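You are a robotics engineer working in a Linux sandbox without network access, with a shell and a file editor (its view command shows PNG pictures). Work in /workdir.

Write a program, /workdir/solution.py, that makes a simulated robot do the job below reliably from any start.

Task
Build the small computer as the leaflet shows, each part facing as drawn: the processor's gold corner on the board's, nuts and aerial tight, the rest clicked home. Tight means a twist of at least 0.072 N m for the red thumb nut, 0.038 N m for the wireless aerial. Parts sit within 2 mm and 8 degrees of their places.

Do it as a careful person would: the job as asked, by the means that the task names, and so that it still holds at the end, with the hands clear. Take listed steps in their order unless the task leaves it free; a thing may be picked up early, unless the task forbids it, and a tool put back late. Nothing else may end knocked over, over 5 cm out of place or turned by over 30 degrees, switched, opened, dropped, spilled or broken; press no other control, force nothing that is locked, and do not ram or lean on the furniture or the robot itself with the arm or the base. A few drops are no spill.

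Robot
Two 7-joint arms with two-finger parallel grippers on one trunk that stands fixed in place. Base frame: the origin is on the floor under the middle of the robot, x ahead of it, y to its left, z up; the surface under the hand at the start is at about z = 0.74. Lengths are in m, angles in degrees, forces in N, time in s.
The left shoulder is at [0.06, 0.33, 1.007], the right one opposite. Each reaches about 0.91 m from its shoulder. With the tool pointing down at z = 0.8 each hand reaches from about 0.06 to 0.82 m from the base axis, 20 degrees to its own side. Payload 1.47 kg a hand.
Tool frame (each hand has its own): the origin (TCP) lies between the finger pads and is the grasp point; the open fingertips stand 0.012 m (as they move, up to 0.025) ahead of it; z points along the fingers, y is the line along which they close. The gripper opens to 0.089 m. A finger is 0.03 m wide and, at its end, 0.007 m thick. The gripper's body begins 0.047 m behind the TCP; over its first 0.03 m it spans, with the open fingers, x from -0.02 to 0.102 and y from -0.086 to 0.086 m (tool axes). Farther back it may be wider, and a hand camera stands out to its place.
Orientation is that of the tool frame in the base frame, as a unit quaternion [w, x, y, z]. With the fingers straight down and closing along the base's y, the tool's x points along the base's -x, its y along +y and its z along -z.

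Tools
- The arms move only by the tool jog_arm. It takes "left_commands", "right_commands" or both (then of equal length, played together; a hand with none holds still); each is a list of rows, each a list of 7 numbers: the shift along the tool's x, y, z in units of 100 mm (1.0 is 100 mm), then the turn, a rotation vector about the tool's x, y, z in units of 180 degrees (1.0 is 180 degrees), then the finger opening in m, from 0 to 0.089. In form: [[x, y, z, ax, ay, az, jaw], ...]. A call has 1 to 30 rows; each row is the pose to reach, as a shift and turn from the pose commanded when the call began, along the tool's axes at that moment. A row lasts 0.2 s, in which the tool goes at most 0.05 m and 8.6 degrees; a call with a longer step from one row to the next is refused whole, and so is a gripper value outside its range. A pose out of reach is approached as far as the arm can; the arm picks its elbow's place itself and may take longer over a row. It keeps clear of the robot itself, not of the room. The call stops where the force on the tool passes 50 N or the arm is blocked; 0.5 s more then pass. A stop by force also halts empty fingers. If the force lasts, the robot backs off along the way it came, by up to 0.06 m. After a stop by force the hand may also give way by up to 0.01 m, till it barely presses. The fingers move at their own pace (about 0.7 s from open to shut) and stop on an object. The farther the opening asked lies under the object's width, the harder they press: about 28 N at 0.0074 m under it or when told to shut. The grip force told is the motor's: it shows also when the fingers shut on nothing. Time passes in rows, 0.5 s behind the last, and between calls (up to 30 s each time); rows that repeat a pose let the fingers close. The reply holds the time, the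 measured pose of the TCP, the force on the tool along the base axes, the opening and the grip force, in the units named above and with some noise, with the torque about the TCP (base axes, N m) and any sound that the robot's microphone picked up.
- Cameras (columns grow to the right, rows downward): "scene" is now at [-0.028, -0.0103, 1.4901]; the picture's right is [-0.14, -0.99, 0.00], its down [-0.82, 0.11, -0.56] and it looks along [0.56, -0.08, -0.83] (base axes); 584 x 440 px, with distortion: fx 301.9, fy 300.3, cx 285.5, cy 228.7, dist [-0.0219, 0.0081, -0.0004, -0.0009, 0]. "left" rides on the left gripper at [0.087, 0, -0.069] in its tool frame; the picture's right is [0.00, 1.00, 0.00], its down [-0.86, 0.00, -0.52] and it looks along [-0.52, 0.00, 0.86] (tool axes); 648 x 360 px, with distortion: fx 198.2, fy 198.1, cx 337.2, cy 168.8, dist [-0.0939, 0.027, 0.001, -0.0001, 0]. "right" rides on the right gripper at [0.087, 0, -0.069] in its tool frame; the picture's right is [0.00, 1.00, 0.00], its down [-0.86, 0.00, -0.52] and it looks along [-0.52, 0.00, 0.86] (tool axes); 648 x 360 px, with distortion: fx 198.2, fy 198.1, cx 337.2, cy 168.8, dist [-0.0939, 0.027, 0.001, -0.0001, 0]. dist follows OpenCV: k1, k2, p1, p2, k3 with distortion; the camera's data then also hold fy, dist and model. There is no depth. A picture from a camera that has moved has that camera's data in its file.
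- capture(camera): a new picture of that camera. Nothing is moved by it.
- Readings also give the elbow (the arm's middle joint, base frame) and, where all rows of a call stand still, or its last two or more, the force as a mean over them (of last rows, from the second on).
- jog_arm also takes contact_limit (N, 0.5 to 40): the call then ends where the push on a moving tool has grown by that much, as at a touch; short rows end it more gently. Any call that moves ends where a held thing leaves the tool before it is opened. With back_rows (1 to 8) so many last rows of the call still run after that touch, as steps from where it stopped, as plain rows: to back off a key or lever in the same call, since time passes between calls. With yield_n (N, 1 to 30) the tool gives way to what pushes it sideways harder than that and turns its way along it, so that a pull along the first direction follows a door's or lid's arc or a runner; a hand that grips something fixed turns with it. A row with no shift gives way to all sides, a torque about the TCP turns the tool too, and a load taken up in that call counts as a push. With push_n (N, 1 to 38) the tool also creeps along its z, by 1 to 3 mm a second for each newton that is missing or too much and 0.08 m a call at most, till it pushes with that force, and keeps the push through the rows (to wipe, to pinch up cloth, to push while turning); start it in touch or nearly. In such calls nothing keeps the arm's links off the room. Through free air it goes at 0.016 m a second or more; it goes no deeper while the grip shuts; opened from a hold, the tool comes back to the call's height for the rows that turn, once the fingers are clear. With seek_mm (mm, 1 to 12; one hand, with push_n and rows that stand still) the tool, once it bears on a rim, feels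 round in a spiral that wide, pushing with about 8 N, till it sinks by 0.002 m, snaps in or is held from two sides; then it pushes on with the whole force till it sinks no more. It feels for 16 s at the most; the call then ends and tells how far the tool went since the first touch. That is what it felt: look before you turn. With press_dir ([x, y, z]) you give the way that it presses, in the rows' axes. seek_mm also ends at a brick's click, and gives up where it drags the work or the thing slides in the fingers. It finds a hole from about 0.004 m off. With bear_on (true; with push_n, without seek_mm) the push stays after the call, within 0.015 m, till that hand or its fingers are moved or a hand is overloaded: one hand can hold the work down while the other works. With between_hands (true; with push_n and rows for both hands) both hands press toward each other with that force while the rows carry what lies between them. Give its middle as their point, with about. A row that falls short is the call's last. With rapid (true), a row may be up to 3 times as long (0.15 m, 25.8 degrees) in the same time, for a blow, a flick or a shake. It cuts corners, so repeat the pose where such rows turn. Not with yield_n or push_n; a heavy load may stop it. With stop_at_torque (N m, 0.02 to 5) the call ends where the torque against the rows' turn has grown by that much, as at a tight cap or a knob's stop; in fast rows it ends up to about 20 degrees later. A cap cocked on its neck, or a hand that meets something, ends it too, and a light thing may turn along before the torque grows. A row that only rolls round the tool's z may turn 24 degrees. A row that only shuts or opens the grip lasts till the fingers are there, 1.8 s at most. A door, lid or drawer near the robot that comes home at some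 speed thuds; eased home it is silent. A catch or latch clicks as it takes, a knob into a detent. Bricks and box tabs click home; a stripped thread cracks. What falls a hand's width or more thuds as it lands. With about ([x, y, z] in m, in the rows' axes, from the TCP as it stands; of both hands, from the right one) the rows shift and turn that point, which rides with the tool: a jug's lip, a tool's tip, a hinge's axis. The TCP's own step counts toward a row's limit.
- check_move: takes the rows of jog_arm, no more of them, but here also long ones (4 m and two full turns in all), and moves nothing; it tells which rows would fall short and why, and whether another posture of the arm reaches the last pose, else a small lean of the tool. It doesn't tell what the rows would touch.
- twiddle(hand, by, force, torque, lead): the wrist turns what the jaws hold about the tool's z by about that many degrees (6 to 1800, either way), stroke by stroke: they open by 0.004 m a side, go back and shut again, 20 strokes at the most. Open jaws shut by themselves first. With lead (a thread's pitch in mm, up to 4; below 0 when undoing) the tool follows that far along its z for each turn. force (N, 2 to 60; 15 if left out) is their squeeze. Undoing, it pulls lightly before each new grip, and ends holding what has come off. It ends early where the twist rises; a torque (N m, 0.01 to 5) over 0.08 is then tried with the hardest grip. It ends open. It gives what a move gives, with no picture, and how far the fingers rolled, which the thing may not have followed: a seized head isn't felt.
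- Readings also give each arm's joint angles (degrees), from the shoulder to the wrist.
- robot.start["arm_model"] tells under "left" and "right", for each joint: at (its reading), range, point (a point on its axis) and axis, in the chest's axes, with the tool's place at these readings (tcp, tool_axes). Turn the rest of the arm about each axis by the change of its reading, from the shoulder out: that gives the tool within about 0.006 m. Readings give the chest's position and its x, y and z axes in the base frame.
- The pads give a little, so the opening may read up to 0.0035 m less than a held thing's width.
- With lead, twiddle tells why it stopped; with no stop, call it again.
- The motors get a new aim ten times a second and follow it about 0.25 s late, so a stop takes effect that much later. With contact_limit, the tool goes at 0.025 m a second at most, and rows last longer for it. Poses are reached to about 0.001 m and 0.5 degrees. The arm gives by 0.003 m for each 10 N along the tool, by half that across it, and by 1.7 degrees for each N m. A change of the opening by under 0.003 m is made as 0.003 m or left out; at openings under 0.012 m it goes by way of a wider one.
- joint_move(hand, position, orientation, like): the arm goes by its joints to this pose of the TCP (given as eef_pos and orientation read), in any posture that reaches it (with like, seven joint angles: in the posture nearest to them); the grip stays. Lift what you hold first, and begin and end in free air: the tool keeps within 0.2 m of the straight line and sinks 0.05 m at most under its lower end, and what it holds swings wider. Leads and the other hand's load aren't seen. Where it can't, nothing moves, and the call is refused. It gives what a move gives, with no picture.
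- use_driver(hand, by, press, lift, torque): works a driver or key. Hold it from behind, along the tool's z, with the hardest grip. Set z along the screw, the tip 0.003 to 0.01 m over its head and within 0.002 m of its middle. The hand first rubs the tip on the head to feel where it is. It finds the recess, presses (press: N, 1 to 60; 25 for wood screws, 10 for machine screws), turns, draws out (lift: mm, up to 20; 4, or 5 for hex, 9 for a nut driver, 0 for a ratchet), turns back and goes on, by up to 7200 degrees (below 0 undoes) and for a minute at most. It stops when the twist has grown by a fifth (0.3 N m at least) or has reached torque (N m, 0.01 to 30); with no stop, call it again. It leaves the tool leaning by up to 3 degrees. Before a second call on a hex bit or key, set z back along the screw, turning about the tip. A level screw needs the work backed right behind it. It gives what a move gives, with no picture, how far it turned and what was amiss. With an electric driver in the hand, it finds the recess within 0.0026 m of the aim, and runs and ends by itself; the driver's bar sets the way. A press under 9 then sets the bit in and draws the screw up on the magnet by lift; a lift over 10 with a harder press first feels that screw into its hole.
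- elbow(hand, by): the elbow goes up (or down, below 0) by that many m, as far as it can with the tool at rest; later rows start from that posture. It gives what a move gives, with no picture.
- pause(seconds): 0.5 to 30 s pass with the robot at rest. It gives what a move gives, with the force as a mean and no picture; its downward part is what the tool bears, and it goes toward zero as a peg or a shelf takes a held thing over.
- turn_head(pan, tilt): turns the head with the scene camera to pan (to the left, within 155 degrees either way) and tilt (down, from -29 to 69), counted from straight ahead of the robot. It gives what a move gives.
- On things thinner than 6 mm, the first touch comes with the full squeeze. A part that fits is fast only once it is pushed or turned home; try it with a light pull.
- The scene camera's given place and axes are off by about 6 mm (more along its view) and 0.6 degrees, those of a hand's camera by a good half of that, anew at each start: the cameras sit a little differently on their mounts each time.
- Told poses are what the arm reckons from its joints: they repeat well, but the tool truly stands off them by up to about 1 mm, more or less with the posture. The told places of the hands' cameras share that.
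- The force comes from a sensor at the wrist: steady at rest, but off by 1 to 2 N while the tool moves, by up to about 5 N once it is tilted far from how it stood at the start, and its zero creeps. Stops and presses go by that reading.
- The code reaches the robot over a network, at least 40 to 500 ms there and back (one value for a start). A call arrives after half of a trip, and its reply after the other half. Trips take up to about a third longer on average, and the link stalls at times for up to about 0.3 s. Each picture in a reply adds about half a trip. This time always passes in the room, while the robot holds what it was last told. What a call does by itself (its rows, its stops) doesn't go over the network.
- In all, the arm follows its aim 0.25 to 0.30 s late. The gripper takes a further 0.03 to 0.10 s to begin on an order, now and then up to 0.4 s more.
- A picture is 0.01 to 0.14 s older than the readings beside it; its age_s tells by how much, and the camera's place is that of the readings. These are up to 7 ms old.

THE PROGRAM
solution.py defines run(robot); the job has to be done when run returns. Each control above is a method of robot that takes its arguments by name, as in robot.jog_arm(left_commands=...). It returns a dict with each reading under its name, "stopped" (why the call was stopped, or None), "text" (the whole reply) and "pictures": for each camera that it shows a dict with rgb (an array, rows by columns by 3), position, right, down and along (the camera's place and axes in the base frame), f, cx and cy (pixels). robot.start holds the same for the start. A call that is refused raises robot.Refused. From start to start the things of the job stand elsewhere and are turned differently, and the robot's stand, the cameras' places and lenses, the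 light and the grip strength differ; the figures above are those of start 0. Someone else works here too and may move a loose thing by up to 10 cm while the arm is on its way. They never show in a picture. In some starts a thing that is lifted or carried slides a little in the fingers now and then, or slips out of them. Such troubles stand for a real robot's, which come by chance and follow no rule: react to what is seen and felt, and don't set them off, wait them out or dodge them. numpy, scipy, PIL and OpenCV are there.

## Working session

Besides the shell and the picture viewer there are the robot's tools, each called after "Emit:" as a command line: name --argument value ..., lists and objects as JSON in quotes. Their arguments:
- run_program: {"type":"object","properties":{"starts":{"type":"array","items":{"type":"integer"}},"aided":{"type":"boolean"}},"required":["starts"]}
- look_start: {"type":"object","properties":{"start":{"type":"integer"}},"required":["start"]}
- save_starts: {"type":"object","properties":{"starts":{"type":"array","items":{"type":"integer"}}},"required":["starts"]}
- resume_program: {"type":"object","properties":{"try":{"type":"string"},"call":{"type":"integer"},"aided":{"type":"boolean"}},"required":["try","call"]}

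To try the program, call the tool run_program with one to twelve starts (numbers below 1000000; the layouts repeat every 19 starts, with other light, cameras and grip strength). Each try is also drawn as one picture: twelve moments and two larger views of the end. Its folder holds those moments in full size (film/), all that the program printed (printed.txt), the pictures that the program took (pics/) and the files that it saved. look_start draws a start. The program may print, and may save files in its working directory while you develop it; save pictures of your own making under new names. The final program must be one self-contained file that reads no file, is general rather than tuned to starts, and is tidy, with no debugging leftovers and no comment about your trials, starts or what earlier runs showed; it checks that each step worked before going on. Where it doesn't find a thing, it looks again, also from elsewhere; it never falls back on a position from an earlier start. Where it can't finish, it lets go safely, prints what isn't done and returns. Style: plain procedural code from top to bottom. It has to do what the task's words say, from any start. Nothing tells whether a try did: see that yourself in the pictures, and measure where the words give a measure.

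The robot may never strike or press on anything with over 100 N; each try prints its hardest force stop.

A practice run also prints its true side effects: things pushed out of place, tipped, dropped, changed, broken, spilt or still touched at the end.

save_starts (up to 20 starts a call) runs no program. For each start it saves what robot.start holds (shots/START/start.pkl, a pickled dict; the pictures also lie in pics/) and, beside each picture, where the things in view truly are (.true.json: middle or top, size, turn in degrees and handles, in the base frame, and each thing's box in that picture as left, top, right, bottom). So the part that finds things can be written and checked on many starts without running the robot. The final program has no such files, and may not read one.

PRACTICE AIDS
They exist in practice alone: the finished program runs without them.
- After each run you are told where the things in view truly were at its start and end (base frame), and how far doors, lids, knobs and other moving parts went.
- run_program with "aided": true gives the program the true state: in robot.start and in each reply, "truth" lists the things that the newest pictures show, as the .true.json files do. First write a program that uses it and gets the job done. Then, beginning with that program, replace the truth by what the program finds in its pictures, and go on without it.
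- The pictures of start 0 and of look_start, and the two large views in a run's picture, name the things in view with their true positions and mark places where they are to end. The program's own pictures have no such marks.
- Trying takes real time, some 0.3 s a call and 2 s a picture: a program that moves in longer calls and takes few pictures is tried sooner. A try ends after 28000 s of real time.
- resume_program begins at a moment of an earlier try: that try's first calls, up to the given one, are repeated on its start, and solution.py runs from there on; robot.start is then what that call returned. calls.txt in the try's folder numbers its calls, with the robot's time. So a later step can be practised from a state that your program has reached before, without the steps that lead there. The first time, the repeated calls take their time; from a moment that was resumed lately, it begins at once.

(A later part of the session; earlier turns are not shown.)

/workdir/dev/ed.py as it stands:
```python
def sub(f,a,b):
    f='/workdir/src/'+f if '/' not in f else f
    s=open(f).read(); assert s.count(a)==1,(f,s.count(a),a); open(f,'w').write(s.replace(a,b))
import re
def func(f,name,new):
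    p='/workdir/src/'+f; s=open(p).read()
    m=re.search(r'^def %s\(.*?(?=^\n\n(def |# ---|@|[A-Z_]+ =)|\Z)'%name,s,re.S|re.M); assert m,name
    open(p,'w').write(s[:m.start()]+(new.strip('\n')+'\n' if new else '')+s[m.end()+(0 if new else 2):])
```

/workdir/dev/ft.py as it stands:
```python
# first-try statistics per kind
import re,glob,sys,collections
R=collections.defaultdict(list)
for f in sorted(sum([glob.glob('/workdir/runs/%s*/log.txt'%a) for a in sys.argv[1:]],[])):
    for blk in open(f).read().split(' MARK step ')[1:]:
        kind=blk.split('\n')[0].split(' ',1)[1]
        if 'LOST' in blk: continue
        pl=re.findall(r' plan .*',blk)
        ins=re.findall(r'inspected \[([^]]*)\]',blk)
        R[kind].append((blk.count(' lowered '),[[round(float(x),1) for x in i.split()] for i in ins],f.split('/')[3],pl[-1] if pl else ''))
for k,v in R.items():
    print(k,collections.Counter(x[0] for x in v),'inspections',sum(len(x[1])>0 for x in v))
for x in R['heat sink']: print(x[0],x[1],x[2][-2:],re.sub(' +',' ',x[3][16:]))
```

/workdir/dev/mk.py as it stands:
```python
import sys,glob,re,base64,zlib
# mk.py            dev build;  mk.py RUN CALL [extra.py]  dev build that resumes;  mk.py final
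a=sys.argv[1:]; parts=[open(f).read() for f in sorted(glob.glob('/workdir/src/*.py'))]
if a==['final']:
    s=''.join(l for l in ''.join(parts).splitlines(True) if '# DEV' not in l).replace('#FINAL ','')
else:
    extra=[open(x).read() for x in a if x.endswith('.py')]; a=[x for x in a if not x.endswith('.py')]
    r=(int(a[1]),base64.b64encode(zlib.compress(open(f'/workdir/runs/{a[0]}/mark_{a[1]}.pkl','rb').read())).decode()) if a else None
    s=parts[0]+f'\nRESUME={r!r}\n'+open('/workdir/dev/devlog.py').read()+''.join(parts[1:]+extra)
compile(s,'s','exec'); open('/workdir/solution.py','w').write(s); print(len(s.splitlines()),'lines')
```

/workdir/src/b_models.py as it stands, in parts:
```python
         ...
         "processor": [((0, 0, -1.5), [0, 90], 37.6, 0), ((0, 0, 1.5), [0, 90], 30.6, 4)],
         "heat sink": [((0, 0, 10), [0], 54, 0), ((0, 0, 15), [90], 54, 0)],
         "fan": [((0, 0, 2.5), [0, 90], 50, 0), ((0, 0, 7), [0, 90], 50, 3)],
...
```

```bash
cd /workdir; python3 dev/ft.py 021 022 024 025 026 027 028 029 | tail -32; grep -h "load heat sink" runs/03[056]*/log.txt | head -30
```

```text
spacer Counter({1: 68, 0: 30, 3: 2, 4: 2, 2: 2, 5: 1, 7: 1}) inspections 1
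board Counter({1: 15, 0: 6, 7: 1, 57: 1, 24: 1}) inspections 0
nut Counter({1: 43, 0: 22, 13: 1}) inspections 0
processor Counter({1: 18, 0: 5}) inspections 0
heat sink Counter({1: 10, 0: 6, 2: 3, 8: 1, 4: 1}) inspections 3
fan Counter({1: 10, 2: 4, 0: 3, 8: 1, 7: 1}) inspections 4
memory Counter({1: 20, 2: 14, 0: 6, 12: 1, 13: 1}) inspections 16
graphics card Counter({1: 18, 0: 3}) inspections 15
power module Counter({1: 11, 2: 4, 0: 3, 3: 1}) inspections 6
aerial Counter({1: 13, 2: 5, 0: 3}) inspections 6
drive Counter({1: 11, 2: 4, 0: 3, 3: 1}) inspections 14
0 [] t0 right cost 3.1 54 [-156.9 0.01 -0.01] [ 0. 0. 31.67]
0 [] t2 right cost 3.7 54 [-258.62 0.01 0.01] [ 0. 0. 36.67]
0 [] t6 right cost 5.5 54 [-182.91 0. 0.01] [ 0. 0. 36.67]
0 [] t8 right cost 4.7 54 [-212.42 -0.01 -0. ] [ 0. 0. 31.67]
8 [] t1 right cost 2.8 54 64.0 [-156.48 -0.01 -0. ] [-0. -0. 36.67] fits
1 [] t4 right cost 3.0 54 64.0 [-245.45 -0.01 -0. ] [-0. -0. 36.67] fits
4 [] t5 right cost 3.2 54 64.0 [-231.6 0. 0. ] [-0. -0. 36.67] fits
1 [] t7 right cost 2.7 54 64.0 [-299.89 0. -0. ] [-0. -0. 36.67] fits
1 [] 13 right cost 3.3 54 64.0 [-131.44 0.01 0.01] [-0. -0. 36.67] fits
2 [[0.8, -0.0, 1.6, -0.0, 1.6, -0.0]] 15 right cost 2.3 54 64.0 [-163.77 0. 0.01] [-0. -0. 36.67] fits
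2 [[0.5, 0.0, 1.5, -0.0, 3.6, -0.1]] 16 right cost 2.9 54 64.0 [-187.92 2.19 0.84] [-0. -0. 36.67] fits
2 [[1.9, -0.0, 3.8, -0.0, 0.6, -0.0]] t3 right cost 3.7 54 64.0 [-158.62 0.01 0. ] [-0. -0. 36.67] fits
1 [] 10 right cost 2.8 54 64.0 [-267. 0. 0.] [-0. -0. 36.67] fitting
1 [] t2 right cost 8.0 54 64.0 [-161.27 26.14 -3.41] [ 0. -0. 31.67] fitting
0 [] t6 right cost 25.5 53.2 63.2 [-267.01 40.13 -5.85] [ 0. -0.74 36.79] pinch
1 [] t8 right cost 3.5 54 64.0 [-116.16 -0. 0. ] [ 0. 0. 36.67] fitting
0 [] t9 right cost 18.1 54 58.4 [ 3.98 -22.21 24.72] [-0. -0. 36.67] fitting
1 [] 17 right cost 3.4 54 64.0 [-211.27 0. 0. ] [-0. -0. 36.67] fitting
1 [] 18 right cost 3.8 54 64.0 [-219.54 -0.01 0. ] [-0. 0. 31.67] fitting
1 [] 21 right cost 3.4 54 64.0 [-258.19 -0. 0.01] [-0. -0. 36.67] fitting
1 [] 23 right cost 2.8 54 64.0 [-245.47 -0.01 0. ] [-0. -0. 36.67] fitting
1163.6 c353 load heat sink [ 1.93  0.03  4.55  0.06 -1.33  0.01] edges 0.70 [ 1.99  0.04  4.59  0.05 -1.6   0.  ] edges 0.68
1173.6 c359 load heat sink [ 1.57 -0.06  4.51 -0.05 -2.11  0.01] edges 0.71 [ 1.64 -0.03  4.56 -0.03 -2.27  0.02] edges 0.71
1208.9 c336 load heat sink [ 1.87  0.01 -0.25  0.04  0.74 -0.03] edges 0.58 [ 1.92  0.03 -0.25  0.05  0.68 -0.03] edges 0.60
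1220.7 c342 load heat sink [ 1.46 -0.04  0.25 -0.11 -0.57 -0.06] edges 0.69 [ 1.48 -0.04  0.26 -0.12 -0.6  -0.06] edges 0.68
1317.4 c414 load heat sink [ 0.16  0.   -1.77 -0.01  0.11  0.04] edges 0.18 [ 0.08  0.06 13.04  0.04 -0.68  0.04] edges 0.64
1328.2 c420 load heat sink [ 1.7  -0.03 -1.33  0.01 -1.36  0.05] edges 0.19 [ 1.38 -0.06 12.75 -0.04 -1.94  0.07] edges 0.62
1261.5 c398 load heat sink [ 1.73  0.02 -0.26 -0.02  0.68  0.03] edges 0.61 [ 1.79  0.03 -0.25 -0.02  0.65  0.03] edges 0.62
1272.5 c404 load heat sink [ 0.56 -0.04 -0.29 -0.02 -0.2   0.02] edges 0.71 [ 0.58 -0.03 -0.3  -0.02 -0.24  0.02] edges 0.70
1176.0 c341 load heat sink [ 0.63  0.04 -0.06  0.    0.67  0.01] edges 0.56 [ 0.63  0.04 -0.06  0.    0.68  0.01] edges 0.56
1187.0 c347 load heat sink [ 2.21 -0.03 -0.08  0.   -0.36 -0.03] edges 0.54 [ 1.98 -0.01  2.16 -0.02  5.57  0.  ] edges 0.46
1168.9 c373 load heat sink [ 1.97  0.04 -0.5   0.06  0.11 -0.  ] edges 0.68 [ 2.03  0.06 -0.49  0.06  0.08  0.  ] edges 0.67
1178.9 c379 load heat sink [ 2.52 -0.08 -0.37 -0.09 -0.17  0.05] edges 0.64 [ 2.65 -0.07 -0.33 -0.08 -0.33  0.05] edges 0.66
1285.6 c422 load heat sink [ 0.5   0.02  0.26 -0.1   1.24  0.01] edges 0.46 [ 0.51  0.02  0.25 -0.1   1.23  0.01] edges 0.45
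1296.1 c428 load heat sink [ 2.39 -0.04  1.82 -0.07 -0.37 -0.01] edges 0.47 [ 2.53 -0.02  1.91 -0.06 -0.56 -0.02] edges 0.47
1147.3 c359 load heat sink [-1.36  0.01  2.56 -0.01  7.5  -0.01] edges 0.26 [ 2.25  0.04  6.81  0.04 -3.09  0.01] edges 0.68
1157.2 c365 load heat sink [ 2.13 -0.08  6.73 -0.14 -1.49  0.02] edges 0.62 [ 2.98 -0.    8.38 -0.   -6.39  0.04] edges 0.58
1238.9 c363 load heat sink [ 0.64  0.02 -0.07  0.06  0.2  -0.02] edges 0.62 [ 0.64  0.02 -0.07  0.06  0.2  -0.02] edges 0.62
1250.7 c369 load heat sink [ 1.62 -0.03 -0.15 -0.09  0.04 -0.07] edges 0.55 [ 1.67 -0.01 -0.15 -0.09  0.03 -0.07] edges 0.53
```

```bash
cd /workdir/dev; cat > /tmp/e3.py <<'EOF'
from ed import *
sub('b_models.py','"heat sink": [((0, 0, 10), [0], 54, 0), ((0, 0, 15), [90], 54, 0)],','"heat sink": [((0, 0, 15), [90], 54, 0), ((0, 0, 10), [0], 54, 3)],')
EOF
PYTHONPATH=. python3 /tmp/e3.py; cd ..; python3 dev/mk.py; python3 -m pyflakes solution.py 2>&1 | head
```

```text
2151 lines
python3.13: No module named pyflakes
```

Emit:
run_program --starts '[78,79,80,81,82,83,84,85,86,87,88,89]'

```text
start 78: the program ran to its end; ended at 1104 s after 588 calls; force stops 0; side effects: none; picture: runs/037_start78/film.png
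truly, at the start (base frame, m): open computer frame middle [0.454, -0.025, 0.757], turned -95.0 degrees; blue mainboard middle [0.532, 0.23, 0.781], turned -90.0 degrees; new processor middle [0.372, -0.205, 0.756], turned -90.0 degrees; black spacer middle [0.592, -0.117, 0.747], turned 119.0 degrees; black spacer middle [0.416, 0.424, 0.747], turned -86.0 degrees; black spacer middle [0.382, 0.254, 0.747], turned -164.0 degrees; black spacer middle [0.408, 0.299, 0.747], turned 125.0 degrees; red thumb nut middle [0.526, 0.41, 0.746], turned 167.0 degrees; red thumb nut middle [0.337, 0.382, 0.746], turned -95.0 degrees; red thumb nut middle [0.413, 0.153, 0.746], turned 153.0 degrees; red thumb nut middle [0.376, 0.143, 0.746], turned -146.0 degrees; short memory module middle [0.463, -0.235, 0.761], turned -90.0 degrees; short memory module middle [0.509, -0.235, 0.761], turned -90.0 degrees; finned heat sink middle [0.377, -0.388, 0.757], turned 12.0 degrees; small cooling fan middle [0.476, -0.536, 0.747], turned -90.0 degrees; yellow power module middle [0.575, -0.215, 0.764], turned -90.0 degrees
truly, at the end (base frame, m): open computer frame middle [0.454, -0.025, 0.757], turned -95.0 degrees; blue mainboard middle [0.532, 0.23, 0.781], turned -90.0 degrees; new processor middle [0.372, -0.205, 0.756], turned -90.0 degrees; black spacer middle [0.592, -0.117, 0.747], turned 119.0 degrees; black spacer middle [0.416, 0.424, 0.747], turned -86.0 degrees; black spacer middle [0.553, 0.28, 0.773], turned -169.0 degrees; black spacer middle [0.408, 0.299, 0.747], turned 125.0 degrees; red thumb nut middle [0.526, 0.41, 0.746], turned 167.0 degrees; red thumb nut middle [0.337, 0.382, 0.746], turned -95.0 degrees; red thumb nut middle [0.413, 0.153, 0.746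], turned 153.0 degrees; red thumb nut middle [0.376, 0.143, 0.746], turned -146.0 degrees; short memory module middle [0.463, -0.235, 0.761], turned -90.0 degrees; short memory module middle [0.509, -0.235, 0.761], turned -90.0 degrees; finned heat sink middle [0.377, -0.388, 0.757], turned 12.0 degrees; small cooling fan middle [0.476, -0.536, 0.747], turned -90.0 degrees; yellow power module middle [0.575, -0.215, 0.764], turned -90.0 degrees
Not done: spacer, spacer, spacer, spacer, board, nut, nut, nut, nut, processor, heat sink, fan, memory, memory, graphics card, power module, aerial, drive

start 79: the program ran to its end; ended at 1778 s after 641 calls; force stops 0; side effects: none; picture: runs/037_start79/film.png
truly, at the start (base frame, m): open computer frame middle [0.397, -0.014, 0.757], turned -90.0 degrees; blue mainboard middle [0.432, 0.23, 0.781], turned -90.0 degrees; new processor middle [0.272, -0.205, 0.756], turned -90.0 degrees; black spacer middle [0.561, 0.177, 0.747], turned -7.0 degrees; black spacer middle [0.55, 0.265, 0.747], turned -28.0 degrees; black spacer middle [0.212, 0.322, 0.747], turned -24.0 degrees; black spacer middle [0.359, 0.326, 0.747], turned 170.0 degrees; red thumb nut middle [0.228, 0.139, 0.746], turned 35.0 degrees; red thumb nut middle [0.536, 0.09, 0.746], turned 162.0 degrees; red thumb nut middle [0.255, -0.001, 0.746], turned 160.0 degrees; red thumb nut middle [0.197, 0.095, 0.746], turned -98.0 degrees; short memory module middle [0.363, -0.235, 0.761], turned -90.0 degrees; short memory module middle [0.409, -0.235, 0.761], turned -90.0 degrees; finned heat sink middle [0.26, -0.366, 0.757], turned -69.0 degrees; small cooling fan middle [0.344, -0.505, 0.747], turned 76.0 degrees; yellow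 power module middle [0.475, -0.215, 0.764], turned -90.0 degrees
truly, at the end (base frame, m): open computer frame middle [0.396, -0.016, 0.757], turned -89.0 degrees; blue mainboard middle [0.395, 0.004, 0.782], turned -89.0 degrees; black spacer middle [0.474, -0.073, 0.759], turned -77.0 degrees; red thumb nut middle [0.472, 0.082, 0.774], turned 105.0 degrees; red thumb nut middle [0.473, -0.072, 0.774], turned -122.0 degrees; red thumb nut middle [0.318, 0.08, 0.774], turned -101.0 degrees; red thumb nut middle [0.319, -0.074, 0.774], turned -27.0 degrees; short memory module middle [0.355, 0.004, 0.785], turned -89.0 degrees; short memory module middle [0.331, 0.003, 0.785], turned -89.0 degrees; finned heat sink middle [0.409, 0.004, 0.794], turned -89.0 degrees; small cooling fan middle [0.409, 0.004, 0.814], turned -89.0 degrees; yellow power module middle [0.396, -0.06, 0.79], turned -89.0 degrees; red graphics card middle [0.398, 0.063, 0.805], turned -89.0 degrees; slim system drive middle [0.357, -0.118, 0.805], turned -89.0 degrees; wireless aerial middle [0.467, -0.119, 0.816], turned 32.0 degrees
The computer is built.

start 80: the program ran to its end; ended at 1617 s after 579 calls; force stops 0; side effects: none; picture: runs/037_start80/film.png
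truly, at the start (base frame, m): open computer frame middle [0.452, 0.004, 0.757], turned -6.0 degrees; blue mainboard middle [0.532, 0.28, 0.781], turned -90.0 degrees; new processor middle [0.372, -0.155, 0.756], turned -90.0 degrees; black spacer middle [0.476, 0.393, 0.747], turned -25.0 degrees; black spacer middle [0.362, 0.483, 0.747], turned 170.0 degrees; black spacer middle [0.643, 0.228, 0.747], turned 40.0 degrees; black spacer middle [0.428, 0.419, 0.747], turned -136.0 degrees; red thumb nut middle [0.343, 0.151, 0.746], turned 23.0 degrees; red thumb nut middle [0.591, 0.15, 0.746], turned 10.0 degrees; red thumb nut middle [0.38, 0.167, 0.746], turned -81.0 degrees; red thumb nut middle [0.396, 0.263, 0.746], turned -70.0 degrees; short memory module middle [0.463, -0.185, 0.761], turned -90.0 degrees; short memory module middle [0.509, -0.185, 0.761], turned -90.0 degrees; finned heat sink middle [0.498, -0.457, 0.757], turned -156.0 degrees; small cooling fan middle [0.384, -0.429, 0.747], turned -83.0 degrees; yellow power module middle [0.575, -0.165, 0.764], turned -90.0 degrees
truly, at the end (base frame, m): open computer frame middle [0.452, 0.004, 0.757], turned -5.0 degrees; blue mainboard middle [0.432, 0.006, 0.782], turned -5.0 degrees; black spacer middle [0.501, -0.078, 0.759], turned -170.0 degrees; black spacer middle [0.348, -0.064, 0.759], turned 151.0 degrees; red thumb nut middle [0.348, -0.063, 0.774], turned -11.0 degrees; red thumb nut middle [0.501, -0.078, 0.774], turned 60.0 degrees; red thumb nut middle [0.516, 0.075, 0.774], turned 1.0 degrees; red thumb nut middle [0.363, 0.09, 0.774], turned -59.0 degrees; short memory module middle [0.428, -0.034, 0.785], turned -5.0 degrees; short memory module middle [0.426, -0.058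, 0.785], turned -5.0 degrees; finned heat sink middle [0.433, 0.02, 0.794], turned -5.0 degrees; small cooling fan middle [0.433, 0.02, 0.814], turned -5.0 degrees; yellow power module middle [0.495, 0.0, 0.79], turned -5.0 degrees; red graphics card middle [0.373, 0.015, 0.805], turned -5.0 degrees; slim system drive middle [0.549, -0.046, 0.805], turned -5.0 degrees; wireless aerial middle [0.562, 0.064, 0.816], turned 38.0 degrees
The computer is built.

start 81: the program ran to its end; ended at 1686 s after 587 calls; force stops 0; side effects: none; picture: runs/037_start81/film.png
truly, at the start (base frame, m): open computer frame middle [0.375, 0.066, 0.757], turned -180.0 degrees; blue mainboard middle [0.482, 0.28, 0.781], turned -90.0 degrees; new processor middle [0.322, -0.155, 0.756], turned -90.0 degrees; black spacer middle [0.334, 0.305, 0.747], turned 115.0 degrees; black spacer middle [0.332, 0.251, 0.747], turned 82.0 degrees; black spacer middle [0.544, 0.051, 0.747], turned -32.0 degrees; black spacer middle [0.285, 0.264, 0.747], turned 67.0 degrees; red thumb nut middle [0.307, 0.361, 0.746], turned -73.0 degrees; red thumb nut middle [0.374, 0.288, 0.746], turned 57.0 degrees; red thumb nut middle [0.417, 0.408, 0.746], turned -106.0 degrees; red thumb nut middle [0.483, 0.393, 0.746], turned 99.0 degrees; short memory module middle [0.413, -0.185, 0.761], turned -90.0 degrees; short memory module middle [0.459, -0.185, 0.761], turned -90.0 degrees; finned heat sink middle [0.326, -0.402, 0.757], turned -141.0 degrees; small cooling fan middle [0.344, -0.264, 0.747], turned -84.0 degrees; yellow power module middle [0.525, -0.165, 0.764], turned -90.0 degrees
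truly, at the end (base frame, m): open computer frame middle [0.374, 0.066, 0.757], turned -180.0 degrees; blue mainboard middle [0.394, 0.067, 0.782], turned -180.0 degrees; black spacer middle [0.471, -0.011, 0.759], turned 74.0 degrees; black spacer middle [0.317, -0.011, 0.759], turned -14.0 degrees; red thumb nut middle [0.317, 0.143, 0.774], turned -44.0 degrees; red thumb nut middle [0.471, 0.144, 0.774], turned 125.0 degrees; red thumb nut middle [0.317, -0.011, 0.774], turned -100.0 degrees; red thumb nut middle [0.471, -0.01, 0.774], turned 145.0 degrees; short memory module middle [0.394, 0.107, 0.785], turned -180.0 degrees; short memory module middle [0.394, 0.131, 0.785], turned -180.0 degrees; finned heat sink middle [0.394, 0.053, 0.794], turned 0.0 degrees; small cooling fan middle [0.394, 0.053, 0.814], turned -180.0 degrees; yellow power module middle [0.33, 0.067, 0.789], turned -180.0 degrees; red graphics card middle [0.453, 0.064, 0.805], turned -180.0 degrees; slim system drive middle [0.272, 0.106, 0.805], turned -180.0 degrees; wireless aerial middle [0.27, -0.004, 0.816], turned 62.0 degrees
The computer is built.

start 82: the program ran to its end; ended at 1773 s after 579 calls; force stops 0; side effects: none; picture: runs/037_start82/film.png
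truly, at the start (base frame, m): open computer frame middle [0.438, 0.14, 0.757], turned -84.0 degrees; blue mainboard middle [0.482, 0.38, 0.781], turned -90.0 degrees; new processor middle [0.322, -0.055, 0.756], turned -90.0 degrees; black spacer middle [0.357, 0.313, 0.747], turned -129.0 degrees; black spacer middle [0.294, 0.196, 0.747], turned 42.0 degrees; black spacer middle [0.6, 0.331, 0.747], turned 2.0 degrees; black spacer middle [0.259, 0.285, 0.747], turned -65.0 degrees; red thumb nut middle [0.6, 0.192, 0.746], turned -35.0 degrees; red thumb nut middle [0.642, 0.408, 0.746], turned 19.0 degrees; red thumb nut middle [0.289, 0.481, 0.746], turned -79.0 degrees; red thumb nut middle [0.299, 0.358, 0.746], turned -33.0 degrees; short memory module middle [0.413, -0.085, 0.761], turned -90.0 degrees; short memory module middle [0.459, -0.085, 0.761], turned -90.0 degrees; finned heat sink middle [0.292, -0.353, 0.757], turned 87.0 degrees; small cooling fan middle [0.382, -0.317, 0.747], turned 14.0 degrees; yellow power module middle [0.525, -0.065, 0.764], turned -90.0 degrees
truly, at the end (base frame, m): open computer frame middle [0.437, 0.14, 0.757], turned -84.0 degrees; blue mainboard middle [0.434, 0.16, 0.782], turned -84.0 degrees; red thumb nut middle [0.366, 0.076, 0.774], turned 79.0 degrees; red thumb nut middle [0.519, 0.092, 0.774], turned 63.0 degrees; red thumb nut middle [0.503, 0.245, 0.774], turned -47.0 degrees; red thumb nut middle [0.35, 0.229, 0.774], turned 17.0 degrees; short memory module middle [0.394, 0.156, 0.785], turned -84.0 degrees; short memory module middle [0.371, 0.153, 0.785], turned -84.0 degrees; finned heat sink middle [0.448, 0.161, 0.794], turned 96.0 degrees; small cooling fan middle [0.448, 0.161, 0.814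], turned -84.0 degrees; yellow power module middle [0.441, 0.096, 0.79], turned -84.0 degrees; red graphics card middle [0.432, 0.219, 0.805], turned -84.0 degrees; slim system drive middle [0.407, 0.035, 0.805], turned -84.0 degrees; wireless aerial middle [0.517, 0.044, 0.816], turned 18.0 degrees
The computer is built.

start 83: the program did not end by itself; ended at 99 s after 80 calls; force stops 0; side effects: none; picture: runs/037_start83/film.png
truly, at the start (base frame, m): open computer frame middle [0.504, 0.021, 0.757], turned 95.0 degrees; blue mainboard middle [0.482, 0.28, 0.781], turned -90.0 degrees; new processor middle [0.322, -0.155, 0.756], turned -90.0 degrees; black spacer middle [0.341, -0.088, 0.747], turned 39.0 degrees; black spacer middle [0.286, 0.214, 0.747], turned -92.0 degrees; black spacer middle [0.412, 0.408, 0.747], turned 11.0 degrees; black spacer middle [0.283, 0.252, 0.747], turned -31.0 degrees; red thumb nut middle [0.333, 0.001, 0.746], turned 125.0 degrees; red thumb nut middle [0.332, 0.223, 0.746], turned 173.0 degrees; red thumb nut middle [0.291, 0.356, 0.746], turned -63.0 degrees; red thumb nut middle [0.306, 0.151, 0.746], turned 96.0 degrees; short memory module middle [0.413, -0.185, 0.761], turned -90.0 degrees; short memory module middle [0.459, -0.185, 0.761], turned -90.0 degrees; finned heat sink middle [0.363, -0.338, 0.758], turned -1.0 degrees; small cooling fan middle [0.476, -0.466, 0.747], turned 98.0 degrees; yellow power module middle [0.525, -0.165, 0.764], turned -90.0 degrees
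truly, at the end (base frame, m): open computer frame middle [0.504, 0.021, 0.757], turned 95.0 degrees; blue mainboard middle [0.482, 0.28, 0.781], turned -90.0 degrees; new processor middle [0.322, -0.155, 0.756], turned -90.0 degrees; black spacer middle [0.341, -0.088, 0.747], turned 39.0 degrees; black spacer middle [0.286, 0.214, 0.747], turned -92.0 degrees; black spacer middle [0.412, 0.408, 0.747], turned 11.0 degrees; black spacer middle [0.283, 0.252, 0.747], turned -31.0 degrees; red thumb nut middle [0.333, 0.001, 0.746], turned 125.0 degrees; red thumb nut middle [0.332, 0.223, 0.746], turned 173.0 degrees; red thumb nut middle [0.291, 0.356, 0.746], turned -63.0 degrees; red thumb nut middle [0.306, 0.151, 0.746], turned 96.0 degrees; short memory module middle [0.413, -0.185, 0.761], turned -90.0 degrees; short memory module middle [0.459, -0.185, 0.761], turned -90.0 degrees; finned heat sink middle [0.363, -0.338, 0.758], turned -1.0 degrees; small cooling fan middle [0.476, -0.466, 0.747], turned 98.0 degrees; yellow power module middle [0.525, -0.165, 0.764], turned -90.0 degrees

start 84: the program ran to its end; ended at 1635 s after 564 calls; force stops 0; side effects: none; picture: runs/037_start84/film.png
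truly, at the start (base frame, m): open computer frame middle [0.382, 0.125, 0.757], turned -90.0 degrees; blue mainboard middle [0.432, 0.38, 0.781], turned -90.0 degrees; new processor middle [0.272, -0.055, 0.756], turned -90.0 degrees; black spacer middle [0.514, 0.201, 0.747], turned -100.0 degrees; black spacer middle [0.241, 0.171, 0.747], turned 150.0 degrees; black spacer middle [0.255, 0.059, 0.747], turned 66.0 degrees; black spacer middle [0.222, 0.219, 0.747], turned 11.0 degrees; red thumb nut middle [0.562, 0.15, 0.746], turned -8.0 degrees; red thumb nut middle [0.309, 0.301, 0.746], turned -88.0 degrees; red thumb nut middle [0.228, 0.116, 0.746], turned 168.0 degrees; red thumb nut middle [0.301, 0.506, 0.746], turned -95.0 degrees; short memory module middle [0.363, -0.085, 0.761], turned -90.0 degrees; short memory module middle [0.409, -0.085, 0.761], turned -90.0 degrees; finned heat sink middle [0.588, -0.167, 0.757], turned 147.0 degrees; small cooling fan middle [0.477, -0.331, 0.747], turned 103.0 degrees; yellow power module middle [0.475, -0.065, 0.764], turned -90.0 degrees
truly, at the end (base frame, m): open computer frame middle [0.377, 0.124, 0.757], turned -89.0 degrees; blue mainboard middle [0.378, 0.144, 0.782], turned -89.0 degrees; black spacer middle [0.456, 0.069, 0.759], turned -108.0 degrees; red thumb nut middle [0.455, 0.068, 0.774], turned 82.0 degrees; red thumb nut middle [0.299, 0.22, 0.774], turned -15.0 degrees; red thumb nut middle [0.301, 0.066, 0.774], turned -95.0 degrees; red thumb nut middle [0.453, 0.222, 0.774], turned -59.0 degrees; short memory module middle [0.338, 0.144, 0.785], turned -89.0 degrees; short memory module middle [0.314, 0.143, 0.785], turned -89.0 degrees; finned heat sink middle [0.392, 0.145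, 0.794], turned 91.0 degrees; small cooling fan middle [0.392, 0.145, 0.814], turned -89.0 degrees; yellow power module middle [0.379, 0.08, 0.789], turned -89.0 degrees; red graphics card middle [0.38, 0.203, 0.805], turned -89.0 degrees; slim system drive middle [0.339, 0.021, 0.805], turned -89.0 degrees; wireless aerial middle [0.449, 0.021, 0.816], turned -4.0 degrees
The computer is built.

start 85: the program ran to its end; ended at 1994 s after 752 calls; force stops 0; side effects: none; picture: runs/037_start85/film.png
truly, at the start (base frame, m): open computer frame middle [0.382, -0.025, 0.757], turned -90.0 degrees; blue mainboard middle [0.432, 0.23, 0.781], turned -90.0 degrees; new processor middle [0.272, -0.205, 0.756], turned -90.0 degrees; black spacer middle [0.391, 0.365, 0.747], turned -93.0 degrees; black spacer middle [0.306, 0.151, 0.747], turned 46.0 degrees; black spacer middle [0.302, 0.336, 0.747], turned 25.0 degrees; black spacer middle [0.256, 0.228, 0.747], turned 165.0 degrees; red thumb nut middle [0.422, 0.125, 0.746], turned -96.0 degrees; red thumb nut middle [0.517, 0.148, 0.746], turned 58.0 degrees; red thumb nut middle [0.3, 0.286, 0.746], turned 30.0 degrees; short memory module middle [0.363, -0.235, 0.761], turned -90.0 degrees; short memory module middle [0.409, -0.235, 0.761], turned -90.0 degrees; finned heat sink middle [0.234, -0.358, 0.757], turned 147.0 degrees; small cooling fan middle [0.427, -0.501, 0.747], turned -60.0 degrees; yellow power module middle [0.475, -0.215, 0.764], turned -90.0 degrees; red graphics card middle [0.553, -0.358, 0.749], turned 0.0 degrees
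truly, at the end (base frame, m): open computer frame middle [0.381, -0.025, 0.757], turned -90.0 degrees; blue mainboard middle [0.381, -0.005, 0.782], turned -90.0 degrees; black spacer middle [0.458, -0.082, 0.759], turned -26.0 degrees; red thumb nut middle [0.304, 0.073, 0.774], turned 33.0 degrees; red thumb nut middle [0.304, -0.081, 0.774], turned 131.0 degrees; red thumb nut middle [0.458, -0.082, 0.774], turned -49.0 degrees; red thumb nut middle [0.458, 0.072, 0.774], turned 8.0 degrees; short memory module middle [0.341, -0.005, 0.785], turned -90.0 degrees; short memory module middle [0.317, -0.005, 0.785], turned -90.0 degrees; finned heat sink middle [0.395, -0.005, 0.794], turned -90.0 degrees; small cooling fan middle [0.395, -0.005, 0.814], turned -90.0 degrees; yellow power module middle [0.381, -0.069, 0.79], turned -90.0 degrees; red graphics card middle [0.385, 0.054, 0.805], turned -90.0 degrees; slim system drive middle [0.34, -0.126, 0.805], turned -90.0 degrees; wireless aerial middle [0.45, -0.129, 0.816], turned -47.0 degrees
The computer is built.

start 86: the program ran to its end; ended at 1894 s after 717 calls; force stops 0; side effects: none; picture: runs/037_start86/film.png
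truly, at the start (base frame, m): open computer frame middle [0.477, -0.023, 0.757], turned -91.0 degrees; blue mainboard middle [0.532, 0.23, 0.781], turned -90.0 degrees; new processor middle [0.372, -0.205, 0.756], turned -90.0 degrees; black spacer middle [0.532, 0.328, 0.747], turned -156.0 degrees; black spacer middle [0.505, 0.371, 0.747], turned 61.0 degrees; black spacer middle [0.393, 0.374, 0.747], turned 153.0 degrees; black spacer middle [0.626, 0.045, 0.747], turned 92.0 degrees; red thumb nut middle [0.346, -0.012, 0.746], turned -31.0 degrees; red thumb nut middle [0.68, 0.236, 0.746], turned -144.0 degrees; red thumb nut middle [0.338, 0.183, 0.746], turned -110.0 degrees; red thumb nut middle [0.323, 0.069, 0.746], turned -121.0 degrees; short memory module middle [0.463, -0.235, 0.761], turned -90.0 degrees; short memory module middle [0.509, -0.235, 0.761], turned -90.0 degrees; finned heat sink middle [0.364, -0.28, 0.757], turned 7.0 degrees; small cooling fan middle [0.346, -0.414, 0.747], turned -17.0 degrees; yellow power module middle [0.575, -0.215, 0.764], turned -90.0 degrees
truly, at the end (base frame, m): open computer frame middle [0.476, -0.024, 0.757], turned -91.0 degrees; blue mainboard middle [0.477, -0.005, 0.782], turned -91.0 degrees; black spacer middle [0.555, 0.071, 0.759], turned -176.0 degrees; black spacer middle [0.401, 0.074, 0.759], turned -2.0 degrees; red thumb nut middle [0.398, -0.08, 0.774], turned 12.0 degrees; red thumb nut middle [0.554, 0.072, 0.774], turned -27.0 degrees; red thumb nut middle [0.552, -0.082, 0.774], turned -48.0 degrees; red thumb nut middle [0.401, 0.074, 0.774], turned -33.0 degrees; short memory module middle [0.437, -0.004, 0.785], turned -91.0 degrees; short memory module middle [0.413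, -0.004, 0.785], turned -91.0 degrees; finned heat sink middle [0.491, -0.005, 0.794], turned -91.0 degrees; small cooling fan middle [0.491, -0.005, 0.814], turned -91.0 degrees; yellow power module middle [0.476, -0.069, 0.789], turned -91.0 degrees; red graphics card middle [0.481, 0.054, 0.805], turned -91.0 degrees; slim system drive middle [0.434, -0.125, 0.805], turned -91.0 degrees; wireless aerial middle [0.544, -0.129, 0.816], turned -54.0 degrees
The computer is built.

start 87: the program ran to its end; ended at 1768 s after 637 calls; force stops 0; side effects: none; picture: runs/037_start87/film.png
truly, at the start (base frame, m): open computer frame middle [0.379, -0.045, 0.757], turned -172.0 degrees; blue mainboard middle [0.432, 0.23, 0.781], turned -90.0 degrees; new processor middle [0.272, -0.205, 0.756], turned -90.0 degrees; black spacer middle [0.241, 0.17, 0.747], turned -30.0 degrees; black spacer middle [0.317, 0.231, 0.747], turned -77.0 degrees; black spacer middle [0.261, 0.248, 0.747], turned -98.0 degrees; black spacer middle [0.302, 0.339, 0.747], turned -101.0 degrees; red thumb nut middle [0.303, 0.128, 0.746], turned -156.0 degrees; red thumb nut middle [0.354, 0.391, 0.746], turned 121.0 degrees; red thumb nut middle [0.435, 0.115, 0.746], turned 172.0 degrees; red thumb nut middle [0.223, 0.123, 0.746], turned -111.0 degrees; short memory module middle [0.363, -0.235, 0.761], turned -90.0 degrees; short memory module middle [0.409, -0.235, 0.761], turned -90.0 degrees; finned heat sink middle [0.28, -0.311, 0.757], turned 4.0 degrees; small cooling fan middle [0.338, -0.473, 0.747], turned -44.0 degrees; yellow power module middle [0.475, -0.215, 0.764], turned -90.0 degrees
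truly, at the end (base frame, m): open computer frame middle [0.379, -0.043, 0.757], turned -171.0 degrees; blue mainboard middle [0.399, -0.04, 0.782], turned -171.0 degrees; black spacer middle [0.334, -0.128, 0.759], turned -121.0 degrees; black spacer middle [0.487, -0.104, 0.759], turned -133.0 degrees; red thumb nut middle [0.311, 0.024, 0.774], turned -85.0 degrees; red thumb nut middle [0.487, -0.104, 0.774], turned 120.0 degrees; red thumb nut middle [0.463, 0.048, 0.774], turned -98.0 degrees; red thumb nut middle [0.335, -0.128, 0.774], turned -38.0 degrees; short memory module middle [0.393, 0.0, 0.785], turned -171.0 degrees; short memory module middle [0.389, 0.023, 0.785], turned -171.0 degrees; finned heat sink middle [0.401, -0.054, 0.794], turned 9.0 degrees; small cooling fan middle [0.401, -0.054, 0.814], turned -171.0 degrees; yellow power module middle [0.336, -0.05, 0.79], turned -171.0 degrees; red graphics card middle [0.458, -0.034, 0.805], turned -171.0 degrees; slim system drive middle [0.272, -0.019, 0.805], turned -171.0 degrees; wireless aerial middle [0.287, -0.128, 0.816], turned -14.0 degrees
The computer is built.

start 88: the program ran to its end; ended at 1774 s after 578 calls; force stops 0; side effects: none; picture: runs/037_start88/film.png
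truly, at the start (base frame, m): open computer frame middle [0.431, -0.013, 0.757], turned -84.0 degrees; blue mainboard middle [0.482, 0.23, 0.781], turned -90.0 degrees; new processor middle [0.322, -0.205, 0.756], turned -90.0 degrees; black spacer middle [0.286, -0.081, 0.747], turned 102.0 degrees; black spacer middle [0.595, 0.05, 0.747], turned 0.0 degrees; black spacer middle [0.28, 0.104, 0.747], turned 169.0 degrees; black spacer middle [0.266, 0.324, 0.747], turned 8.0 degrees; red thumb nut middle [0.424, 0.352, 0.746], turned -167.0 degrees; red thumb nut middle [0.265, 0.176, 0.746], turned -45.0 degrees; red thumb nut middle [0.293, 0.263, 0.746], turned -20.0 degrees; short memory module middle [0.413, -0.235, 0.761], turned -90.0 degrees; short memory module middle [0.459, -0.235, 0.761], turned -90.0 degrees; finned heat sink middle [0.361, -0.452, 0.757], turned 95.0 degrees; small cooling fan middle [0.283, -0.427, 0.747], turned 68.0 degrees; yellow power module middle [0.525, -0.215, 0.764], turned -90.0 degrees; red graphics card middle [0.47, -0.442, 0.749], turned -154.0 degrees
truly, at the end (base frame, m): open computer frame middle [0.429, -0.014, 0.757], turned -84.0 degrees; blue mainboard middle [0.428, 0.006, 0.782], turned -84.0 degrees; red thumb nut middle [0.512, -0.062, 0.774], turned -117.0 degrees; red thumb nut middle [0.496, 0.091, 0.774], turned -102.0 degrees; red thumb nut middle [0.343, 0.074, 0.774], turned 42.0 degrees; red thumb nut middle [0.359, -0.079, 0.774], turned 14.0 degrees; short memory module middle [0.388, 0.001, 0.785], turned -84.0 degrees; short memory module middle [0.364, -0.001, 0.785], turned -84.0 degrees; finned heat sink middle [0.442, 0.007, 0.794], turned 96.0 degrees; small cooling fan middle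 [0.442, 0.007, 0.814], turned -84.0 degrees; yellow power module middle [0.435, -0.058, 0.79], turned -84.0 degrees; red graphics card middle [0.425, 0.065, 0.805], turned -84.0 degrees; slim system drive middle [0.4, -0.119, 0.805], turned -84.0 degrees; wireless aerial middle [0.51, -0.11, 0.816], turned 40.0 degrees
The computer is built.

start 89: the program ran to its end; ended at 2034 s after 608 calls; force stops 0; side effects: none; picture: runs/037_start89/film.png
truly, at the start (base frame, m): open computer frame middle [0.504, 0.023, 0.757], turned 28.0 degrees; blue mainboard middle [0.532, 0.28, 0.781], turned -90.0 degrees; new processor middle [0.372, -0.155, 0.756], turned -90.0 degrees; black spacer middle [0.311, 0.305, 0.747], turned 50.0 degrees; black spacer middle [0.313, 0.144, 0.747], turned -157.0 degrees; black spacer middle [0.399, 0.286, 0.747], turned -44.0 degrees; black spacer middle [0.318, 0.216, 0.747], turned 152.0 degrees; red thumb nut middle [0.322, 0.253, 0.746], turned -103.0 degrees; red thumb nut middle [0.384, 0.344, 0.746], turned 178.0 degrees; red thumb nut middle [0.361, 0.248, 0.746], turned 60.0 degrees; red thumb nut middle [0.414, 0.2, 0.746], turned -14.0 degrees; short memory module middle [0.463, -0.185, 0.761], turned -90.0 degrees; short memory module middle [0.509, -0.185, 0.761], turned -90.0 degrees; finned heat sink middle [0.361, -0.275, 0.757], turned -41.0 degrees; small cooling fan middle [0.512, -0.423, 0.747], turned 50.0 degrees; yellow power module middle [0.575, -0.165, 0.764], turned -90.0 degrees
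truly, at the end (base frame, m): open computer frame middle [0.502, 0.024, 0.757], turned 27.0 degrees; blue mainboard middle [0.484, 0.014, 0.782], turned 27.0 degrees; black spacer middle [0.45, -0.088, 0.759], turned 151.0 degrees; black spacer middle [0.587, -0.02, 0.759], turned -140.0 degrees; red thumb nut middle [0.518, 0.118, 0.774], turned -30.0 degrees; red thumb nut middle [0.381, 0.049, 0.774], turned -157.0 degrees; red thumb nut middle [0.587, -0.019, 0.774], turned 94.0 degrees; red thumb nut middle [0.45, -0.089, 0.774], turned 57.0 degrees; short memory module middle [0.502, -0.021, 0.785], turned 27.0 degrees; short memory module middle [0.513, -0.043, 0.785], turned 27.0 degrees; finned heat sink middle [0.478, 0.027, 0.794], turned 27.0 degrees; small cooling fan middle [0.478, 0.027, 0.814], turned 27.0 degrees; yellow power module middle [0.541, 0.043, 0.79], turned 27.0 degrees; red graphics card middle [0.43, -0.009, 0.805], turned 27.0 degrees; slim system drive middle [0.611, 0.034, 0.805], turned 27.0 degrees; wireless aerial middle [0.563, 0.133, 0.816], turned 27.0 degrees
The computer is built.
```

```bash
cd /workdir; cat runs/037_start83/printed.txt | tail -20; tail -12 runs/037_start83/log.txt | cut -c1-220; tail -3 runs/037_start83/calls.txt | cut -c1-200; ls runs/037_start83; echo; grep -v " mv \| view \|elbow" runs/037_start78/log.txt | sed -n '/MARK/,$p' | cut -c1-170 | head -90
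```

```text
  99.1 c80 fit heat sink [ 0.75  0.4   1.44  0.47 -3.02 -1.56] edges 0.70 colours 0.65
  99.1 c80 fit heat sink [-2.6   0.08  1.53  1.18 -2.46 -0.38] edges 0.38 colours 0.53
  99.1 c80 fit heat sink [ 4.17  6.39  1.22  6.45 -2.53  0.24] edges 0.35 colours 0.54
  99.1 c80 fit heat sink [ 1.32  0.18 -2.49 -0.22 -2.29  8.79] edges 0.19 colours 0.73
  99.1 c80 fit heat sink [ 7.48  5.27 -0.   -0.   -0.    6.63] edges 0.29 colours 0.46
  99.1 c80 fit heat sink [ 6.85 -3.84  0.2   2.43 -5.72 -3.41] edges 0.34 colours 0.49
  99.1 c80 fit heat sink [-3.57  6.61  0.45  0.92  4.47 -5.33] edges 0.30 colours 0.48
  99.1 c80 fit heat sink [ -2.99   8.04  -3.22  -1.77  -0.41 -11.04] edges 0.23 colours 0.42
  99.1 c80 fit heat sink [ 0.1  -1.98  0.   -0.   -0.   -2.89] edges 0.01 colours 0.72
  99.1 c80 fit heat sink [ 2.94 -0.71  0.43 -0.3   0.1   6.71] edges 0.06 colours 0.67
  99.1 c80 spot heat sink [ 365.66 -338.47] 2.01
  99.1 c80 spot next 0 1.40
78 98.1 s jog_arm
79 99.1 s jog_arm
80 99.2 s capture
calls.txt
film
film.png
log.txt
pics
printed.txt
snap_000_.pkl
snap_001_.pkl
snap_002_.pkl
snap_003_.pkl
snap_004_.pkl
snap_005_.pkl
snap_006_.pkl
snap_007_.pkl
snap_008_.pkl
snap_009_.pkl
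snap_010_.pkl
snap_011_.pkl
snap_012_.pkl
snap_013_.pkl
snap_014_.pkl
snap_015_.pkl
snap_016_.pkl
snap_017_.pkl
solution.py
texts.txt

 121.4 c81 MARK step 0 spacer
 121.4 c81 plan spacer 4 left cost 0.9 13 23.0 [165.  -0.  -0.] [ 0.   -0.   27.14] fitting
 153.3 c86 fit spacer 4 [-0.99 -0.63 -0.08  0.    0.    0.  ] edges 0.95 colours 0.95
 158.0 c88 closed spacer 4 12.3 13 [ 0.09  0.12  0.65 -0.13 -0.1   0.07] [-0.54 -0.48 -0.2 ]
 163.5 c91 LOST spacer 4
 189.7 c109   cand [347.91 152.11 746.28] t92 h-17 e0.91 m3.24 False False
 189.7 c109   cand [347.9  152.12 746.24] t92 h-26 e0.90 m3.40 False False
 189.7 c109   cand [347.89 152.13 746.22] t88 h-31 e0.91 m3.26 False False
 189.7 c109   cand [347.9  152.12 746.24] t88 h149 e0.92 m3.41 False False
 189.7 c109   cand [347.92 152.1  746.29] t88 h154 e0.92 m3.40 False False
 189.7 c109   cand [347.9  152.12 746.25] t92 h-31 e0.90 m3.35 False False
 189.7 c109   cand [347.91 152.12 746.26] t88 h149 e0.91 m3.39 False False
 189.7 c109   cand [347.91 152.11 746.27] t92 h148 e0.92 m3.25 False False
 189.7 c109   cand [347.91 152.11 746.27] t92 h-32 e0.91 m3.36 False False
 189.7 c109   cand [347.91 152.12 746.26] t88 h-31 e0.91 m3.35 False False
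 189.7 c109   cand [348.51 152.17 744.8 ] t16 h1 e0.45 m2.61 False False
 189.7 c109   cand [348.42 152.1  745.11] t165 h135 e0.44 m2.56 False False
 189.7 c109   cand [347.89 152.13 746.23] t92 h-28 e0.91 m3.22 True False
 189.7 c109   cand [347.88 152.13 746.23] t88 h-28 e0.91 m3.13 True False
 189.7 c109   cand [347.89 152.13 746.23] t92 h20 e0.91 m3.24 True False
 189.7 c109   cand [347.88 152.13 746.23] t88 h-155 e0.91 m3.11 True False
 189.7 c109 sighted spacer 4 25 3.39 [347.91 152.12 746.26] tilt 88
 214.7 c125   cand [347.72 151.9  746.3 ] t89 h-28 e0.91 m3.49 False False
 214.7 c125   cand [347.73 151.9  746.29] t90 h-28 e0.92 m3.50 False False
 214.7 c125   cand [347.75 151.88 746.34] t90 h152 e0.92 m3.54 False False
 214.7 c125   cand [347.74 151.9  746.28] t90 h152 e0.92 m3.53 False False
 214.7 c125   cand [347.74 151.9  746.28] t90 h-27 e0.92 m3.51 False False
 214.7 c125   cand [347.73 151.91 746.3 ] t90 h-28 e0.92 m3.47 False False
 214.7 c125   cand [347.74 151.89 746.33] t90 h152 e0.92 m3.54 False False
 214.7 c125   cand [347.74 151.88 746.33] t90 h152 e0.92 m3.47 False False
 214.7 c125   cand [347.74 151.88 746.33] t90 h-28 e0.92 m3.56 False False
 214.7 c125   cand [347.74 151.89 746.33] t90 h-28 e0.92 m3.42 False False
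 214.7 c125   cand [349.88 150.83 745.85] t2 h15 e0.45 m2.46 True False
 214.7 c125   cand [349.87 150.84 745.94] t179 h150 e0.45 m2.44 True False
 214.7 c125   cand [347.74 151.88 746.35] t90 h152 e0.92 m3.45 True False
 214.7 c125   cand [347.74 151.88 746.35] t90 h-28 e0.92 m3.26 True False
 214.7 c125   cand [347.73 151.87 746.35] t89 h-51 e0.91 m3.33 True False
 214.7 c125   cand [347.73 151.87 746.35] t91 h125 e0.91 m3.45 True False
 214.7 c125 sighted spacer 4 25 3.60 [347.74 151.88 746.35] tilt 90
 214.7 c125 plan spacer 4 left cost 28.2 13 23.0 [62.17  0.    0.  ] [  0.07 -19.06  19.13] pinch
 230.9 c132 fit spacer 4 [ 0.24  0.21 -0.08 -0.    0.   -0.06] edges 0.95 colours 0.96
 235.7 c134 closed spacer 4 12.0 13 [ 0.38 -0.39 -0.27  0.16 -0.04  0.15] [-0.13  0.18 -0.1 ]
 237.7 c136 put down spacer 4 cost 10.3 [653.12 371.91 766.18] [120.   -60.62 -35.  ]
 244.8 c138 LOST spacer 4
 278.6 c159   cand [545.17 277.81 772.72] t90 h134 e0.38 m2.56 False False
 278.6 c159   cand [545.17 277.81 772.68] t90 h135 e0.40 m2.57 False False
 278.6 c159   cand [545.16 277.8  772.72] t90 h134 e0.38 m2.52 False False
 278.6 c159   cand [545.16 277.75 772.66] t90 h134 e0.37 m2.53 False False
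 278.6 c159   cand [545.26 277.84 772.55] t88 h132 e0.37 m2.54 False False
 278.6 c159   cand [545.17 277.81 772.7 ] t90 h-46 e0.39 m2.52 False False
 278.6 c159   cand [545.19 277.8  772.64] t91 h135 e0.39 m2.56 False False
 278.6 c159   cand [545.19 277.8  772.64] t89 h135 e0.39 m2.52 False False
 278.6 c159   cand [545.19 277.8  772.64] t89 h-45 e0.39 m2.42 False False
 278.6 c159   cand [545.19 277.8  772.64] t91 h-45 e0.39 m2.43 False False
 278.6 c159   cand [545.17 277.81 747.  ] t0 h0 e0.00 m0.00 False False
 278.6 c159   cand [545.17 277.81 747.  ] t180 h0 e0.00 m0.00 False False
 278.6 c159   cand [545.17 277.81 746.55] t90 h0 e0.00 m0.00 False False
 278.6 c159   cand [545.17 277.81 746.55] t90 h0 e0.00 m0.00 False False
 278.6 c159   cand [545.17 277.81 746.55] t90 h0 e0.00 m0.00 False False
 278.6 c159   cand [545.17 277.81 746.55] t90 h0 e0.00 m0.00 False False
 278.6 c159 sighted spacer 4 25 2.56 [545.19 277.8  772.64] tilt 91
 306.7 c177   cand [545.32 278.07 773.25] t86 h135 e0.45 m2.54 False False
 306.7 c177   cand [545.34 278.04 773.2 ] t94 h160 e0.44 m2.53 False False
 306.7 c177   cand [545.34 278.08 773.26] t95 h140 e0.43 m2.47 False False
 306.7 c177   cand [545.32 277.82 772.94] t91 h129 e0.45 m2.49 False False
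 306.7 c177   cand [545.32 278.05 773.22] t94 h152 e0.44 m2.54 False False
 306.7 c177   cand [545.34 278.06 773.18] t94 h141 e0.45 m2.54 False False
 306.7 c177   cand [545.31 277.83 772.87] t91 h131 e0.47 m2.51 False False
 306.7 c177   cand [545.32 277.83 772.88] t89 h132 e0.47 m2.45 False False
 306.7 c177   cand [545.32 277.83 772.88] t89 h-48 e0.47 m2.50 False False
 306.7 c177   cand [545.32 277.83 772.88] t91 h-49 e0.47 m2.42 False False
 306.7 c177   cand [545.32 278.07 747.  ] t0 h0 e0.00 m0.00 False False
 306.7 c177   cand [545.32 278.07 747.  ] t180 h0 e0.00 m0.00 False False
 306.7 c177   cand [545.32 278.07 746.55] t90 h0 e0.00 m0.00 False False
 306.7 c177   cand [545.32 278.07 746.55] t90 h0 e0.00 m0.00 False False
 306.7 c177   cand [545.32 278.07 746.55] t90 h0 e0.00 m0.00 False False
 306.7 c177   cand [545.32 278.07 746.55] t90 h0 e0.00 m0.00 False False
 306.7 c177 sighted spacer 4 25 2.51 [545.31 277.83 772.87] tilt 91
 306.7 c177 plan spacer 4 left cost 49.1 19 29.0 [90. 25. -0.] [ -3.   -30.08   6.19] rough
 324.4 c184 fit spacer 4 [-0.01  0.35 -0.03  0.   -0.    6.8 ] edges 0.43 colours 0.97
 329.2 c186 closed spacer 4 0.0 19 [ 0.22 -0.16 -0.58  0.16  0.22  0.07] [-1.81 -0.95 -5.33]
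 331.3 c187 MISSED spacer 4 [ 0.22 -0.16 -0.58  0.16  0.22  0.07]
 360.5 c206   cand [540.26 278.88 772.62] t88 h159 e0.53 m2.61 False False
 360.5 c206   cand [540.26 278.85 772.6 ] t88 h161 e0.54 m2.63 False False
 360.5 c206   cand [540.3  278.89 772.6 ] t88 h160 e0.53 m2.62 False False
 360.5 c206   cand [540.29 278.87 772.6 ] t88 h160 e0.53 m2.57 False False
 360.5 c206   cand [540.25 278.89 772.63] t91 h164 e0.53 m2.63 False False
 360.5 c206   cand [540.26 278.85 772.6 ] t88 h-15 e0.53 m2.60 False False
 360.5 c206   cand [540.24 278.88 772.63] t92 h164 e0.54 m2.64 False False
 360.5 c206   cand [540.24 278.88 772.63] t88 h164 e0.54 m2.51 False False
```

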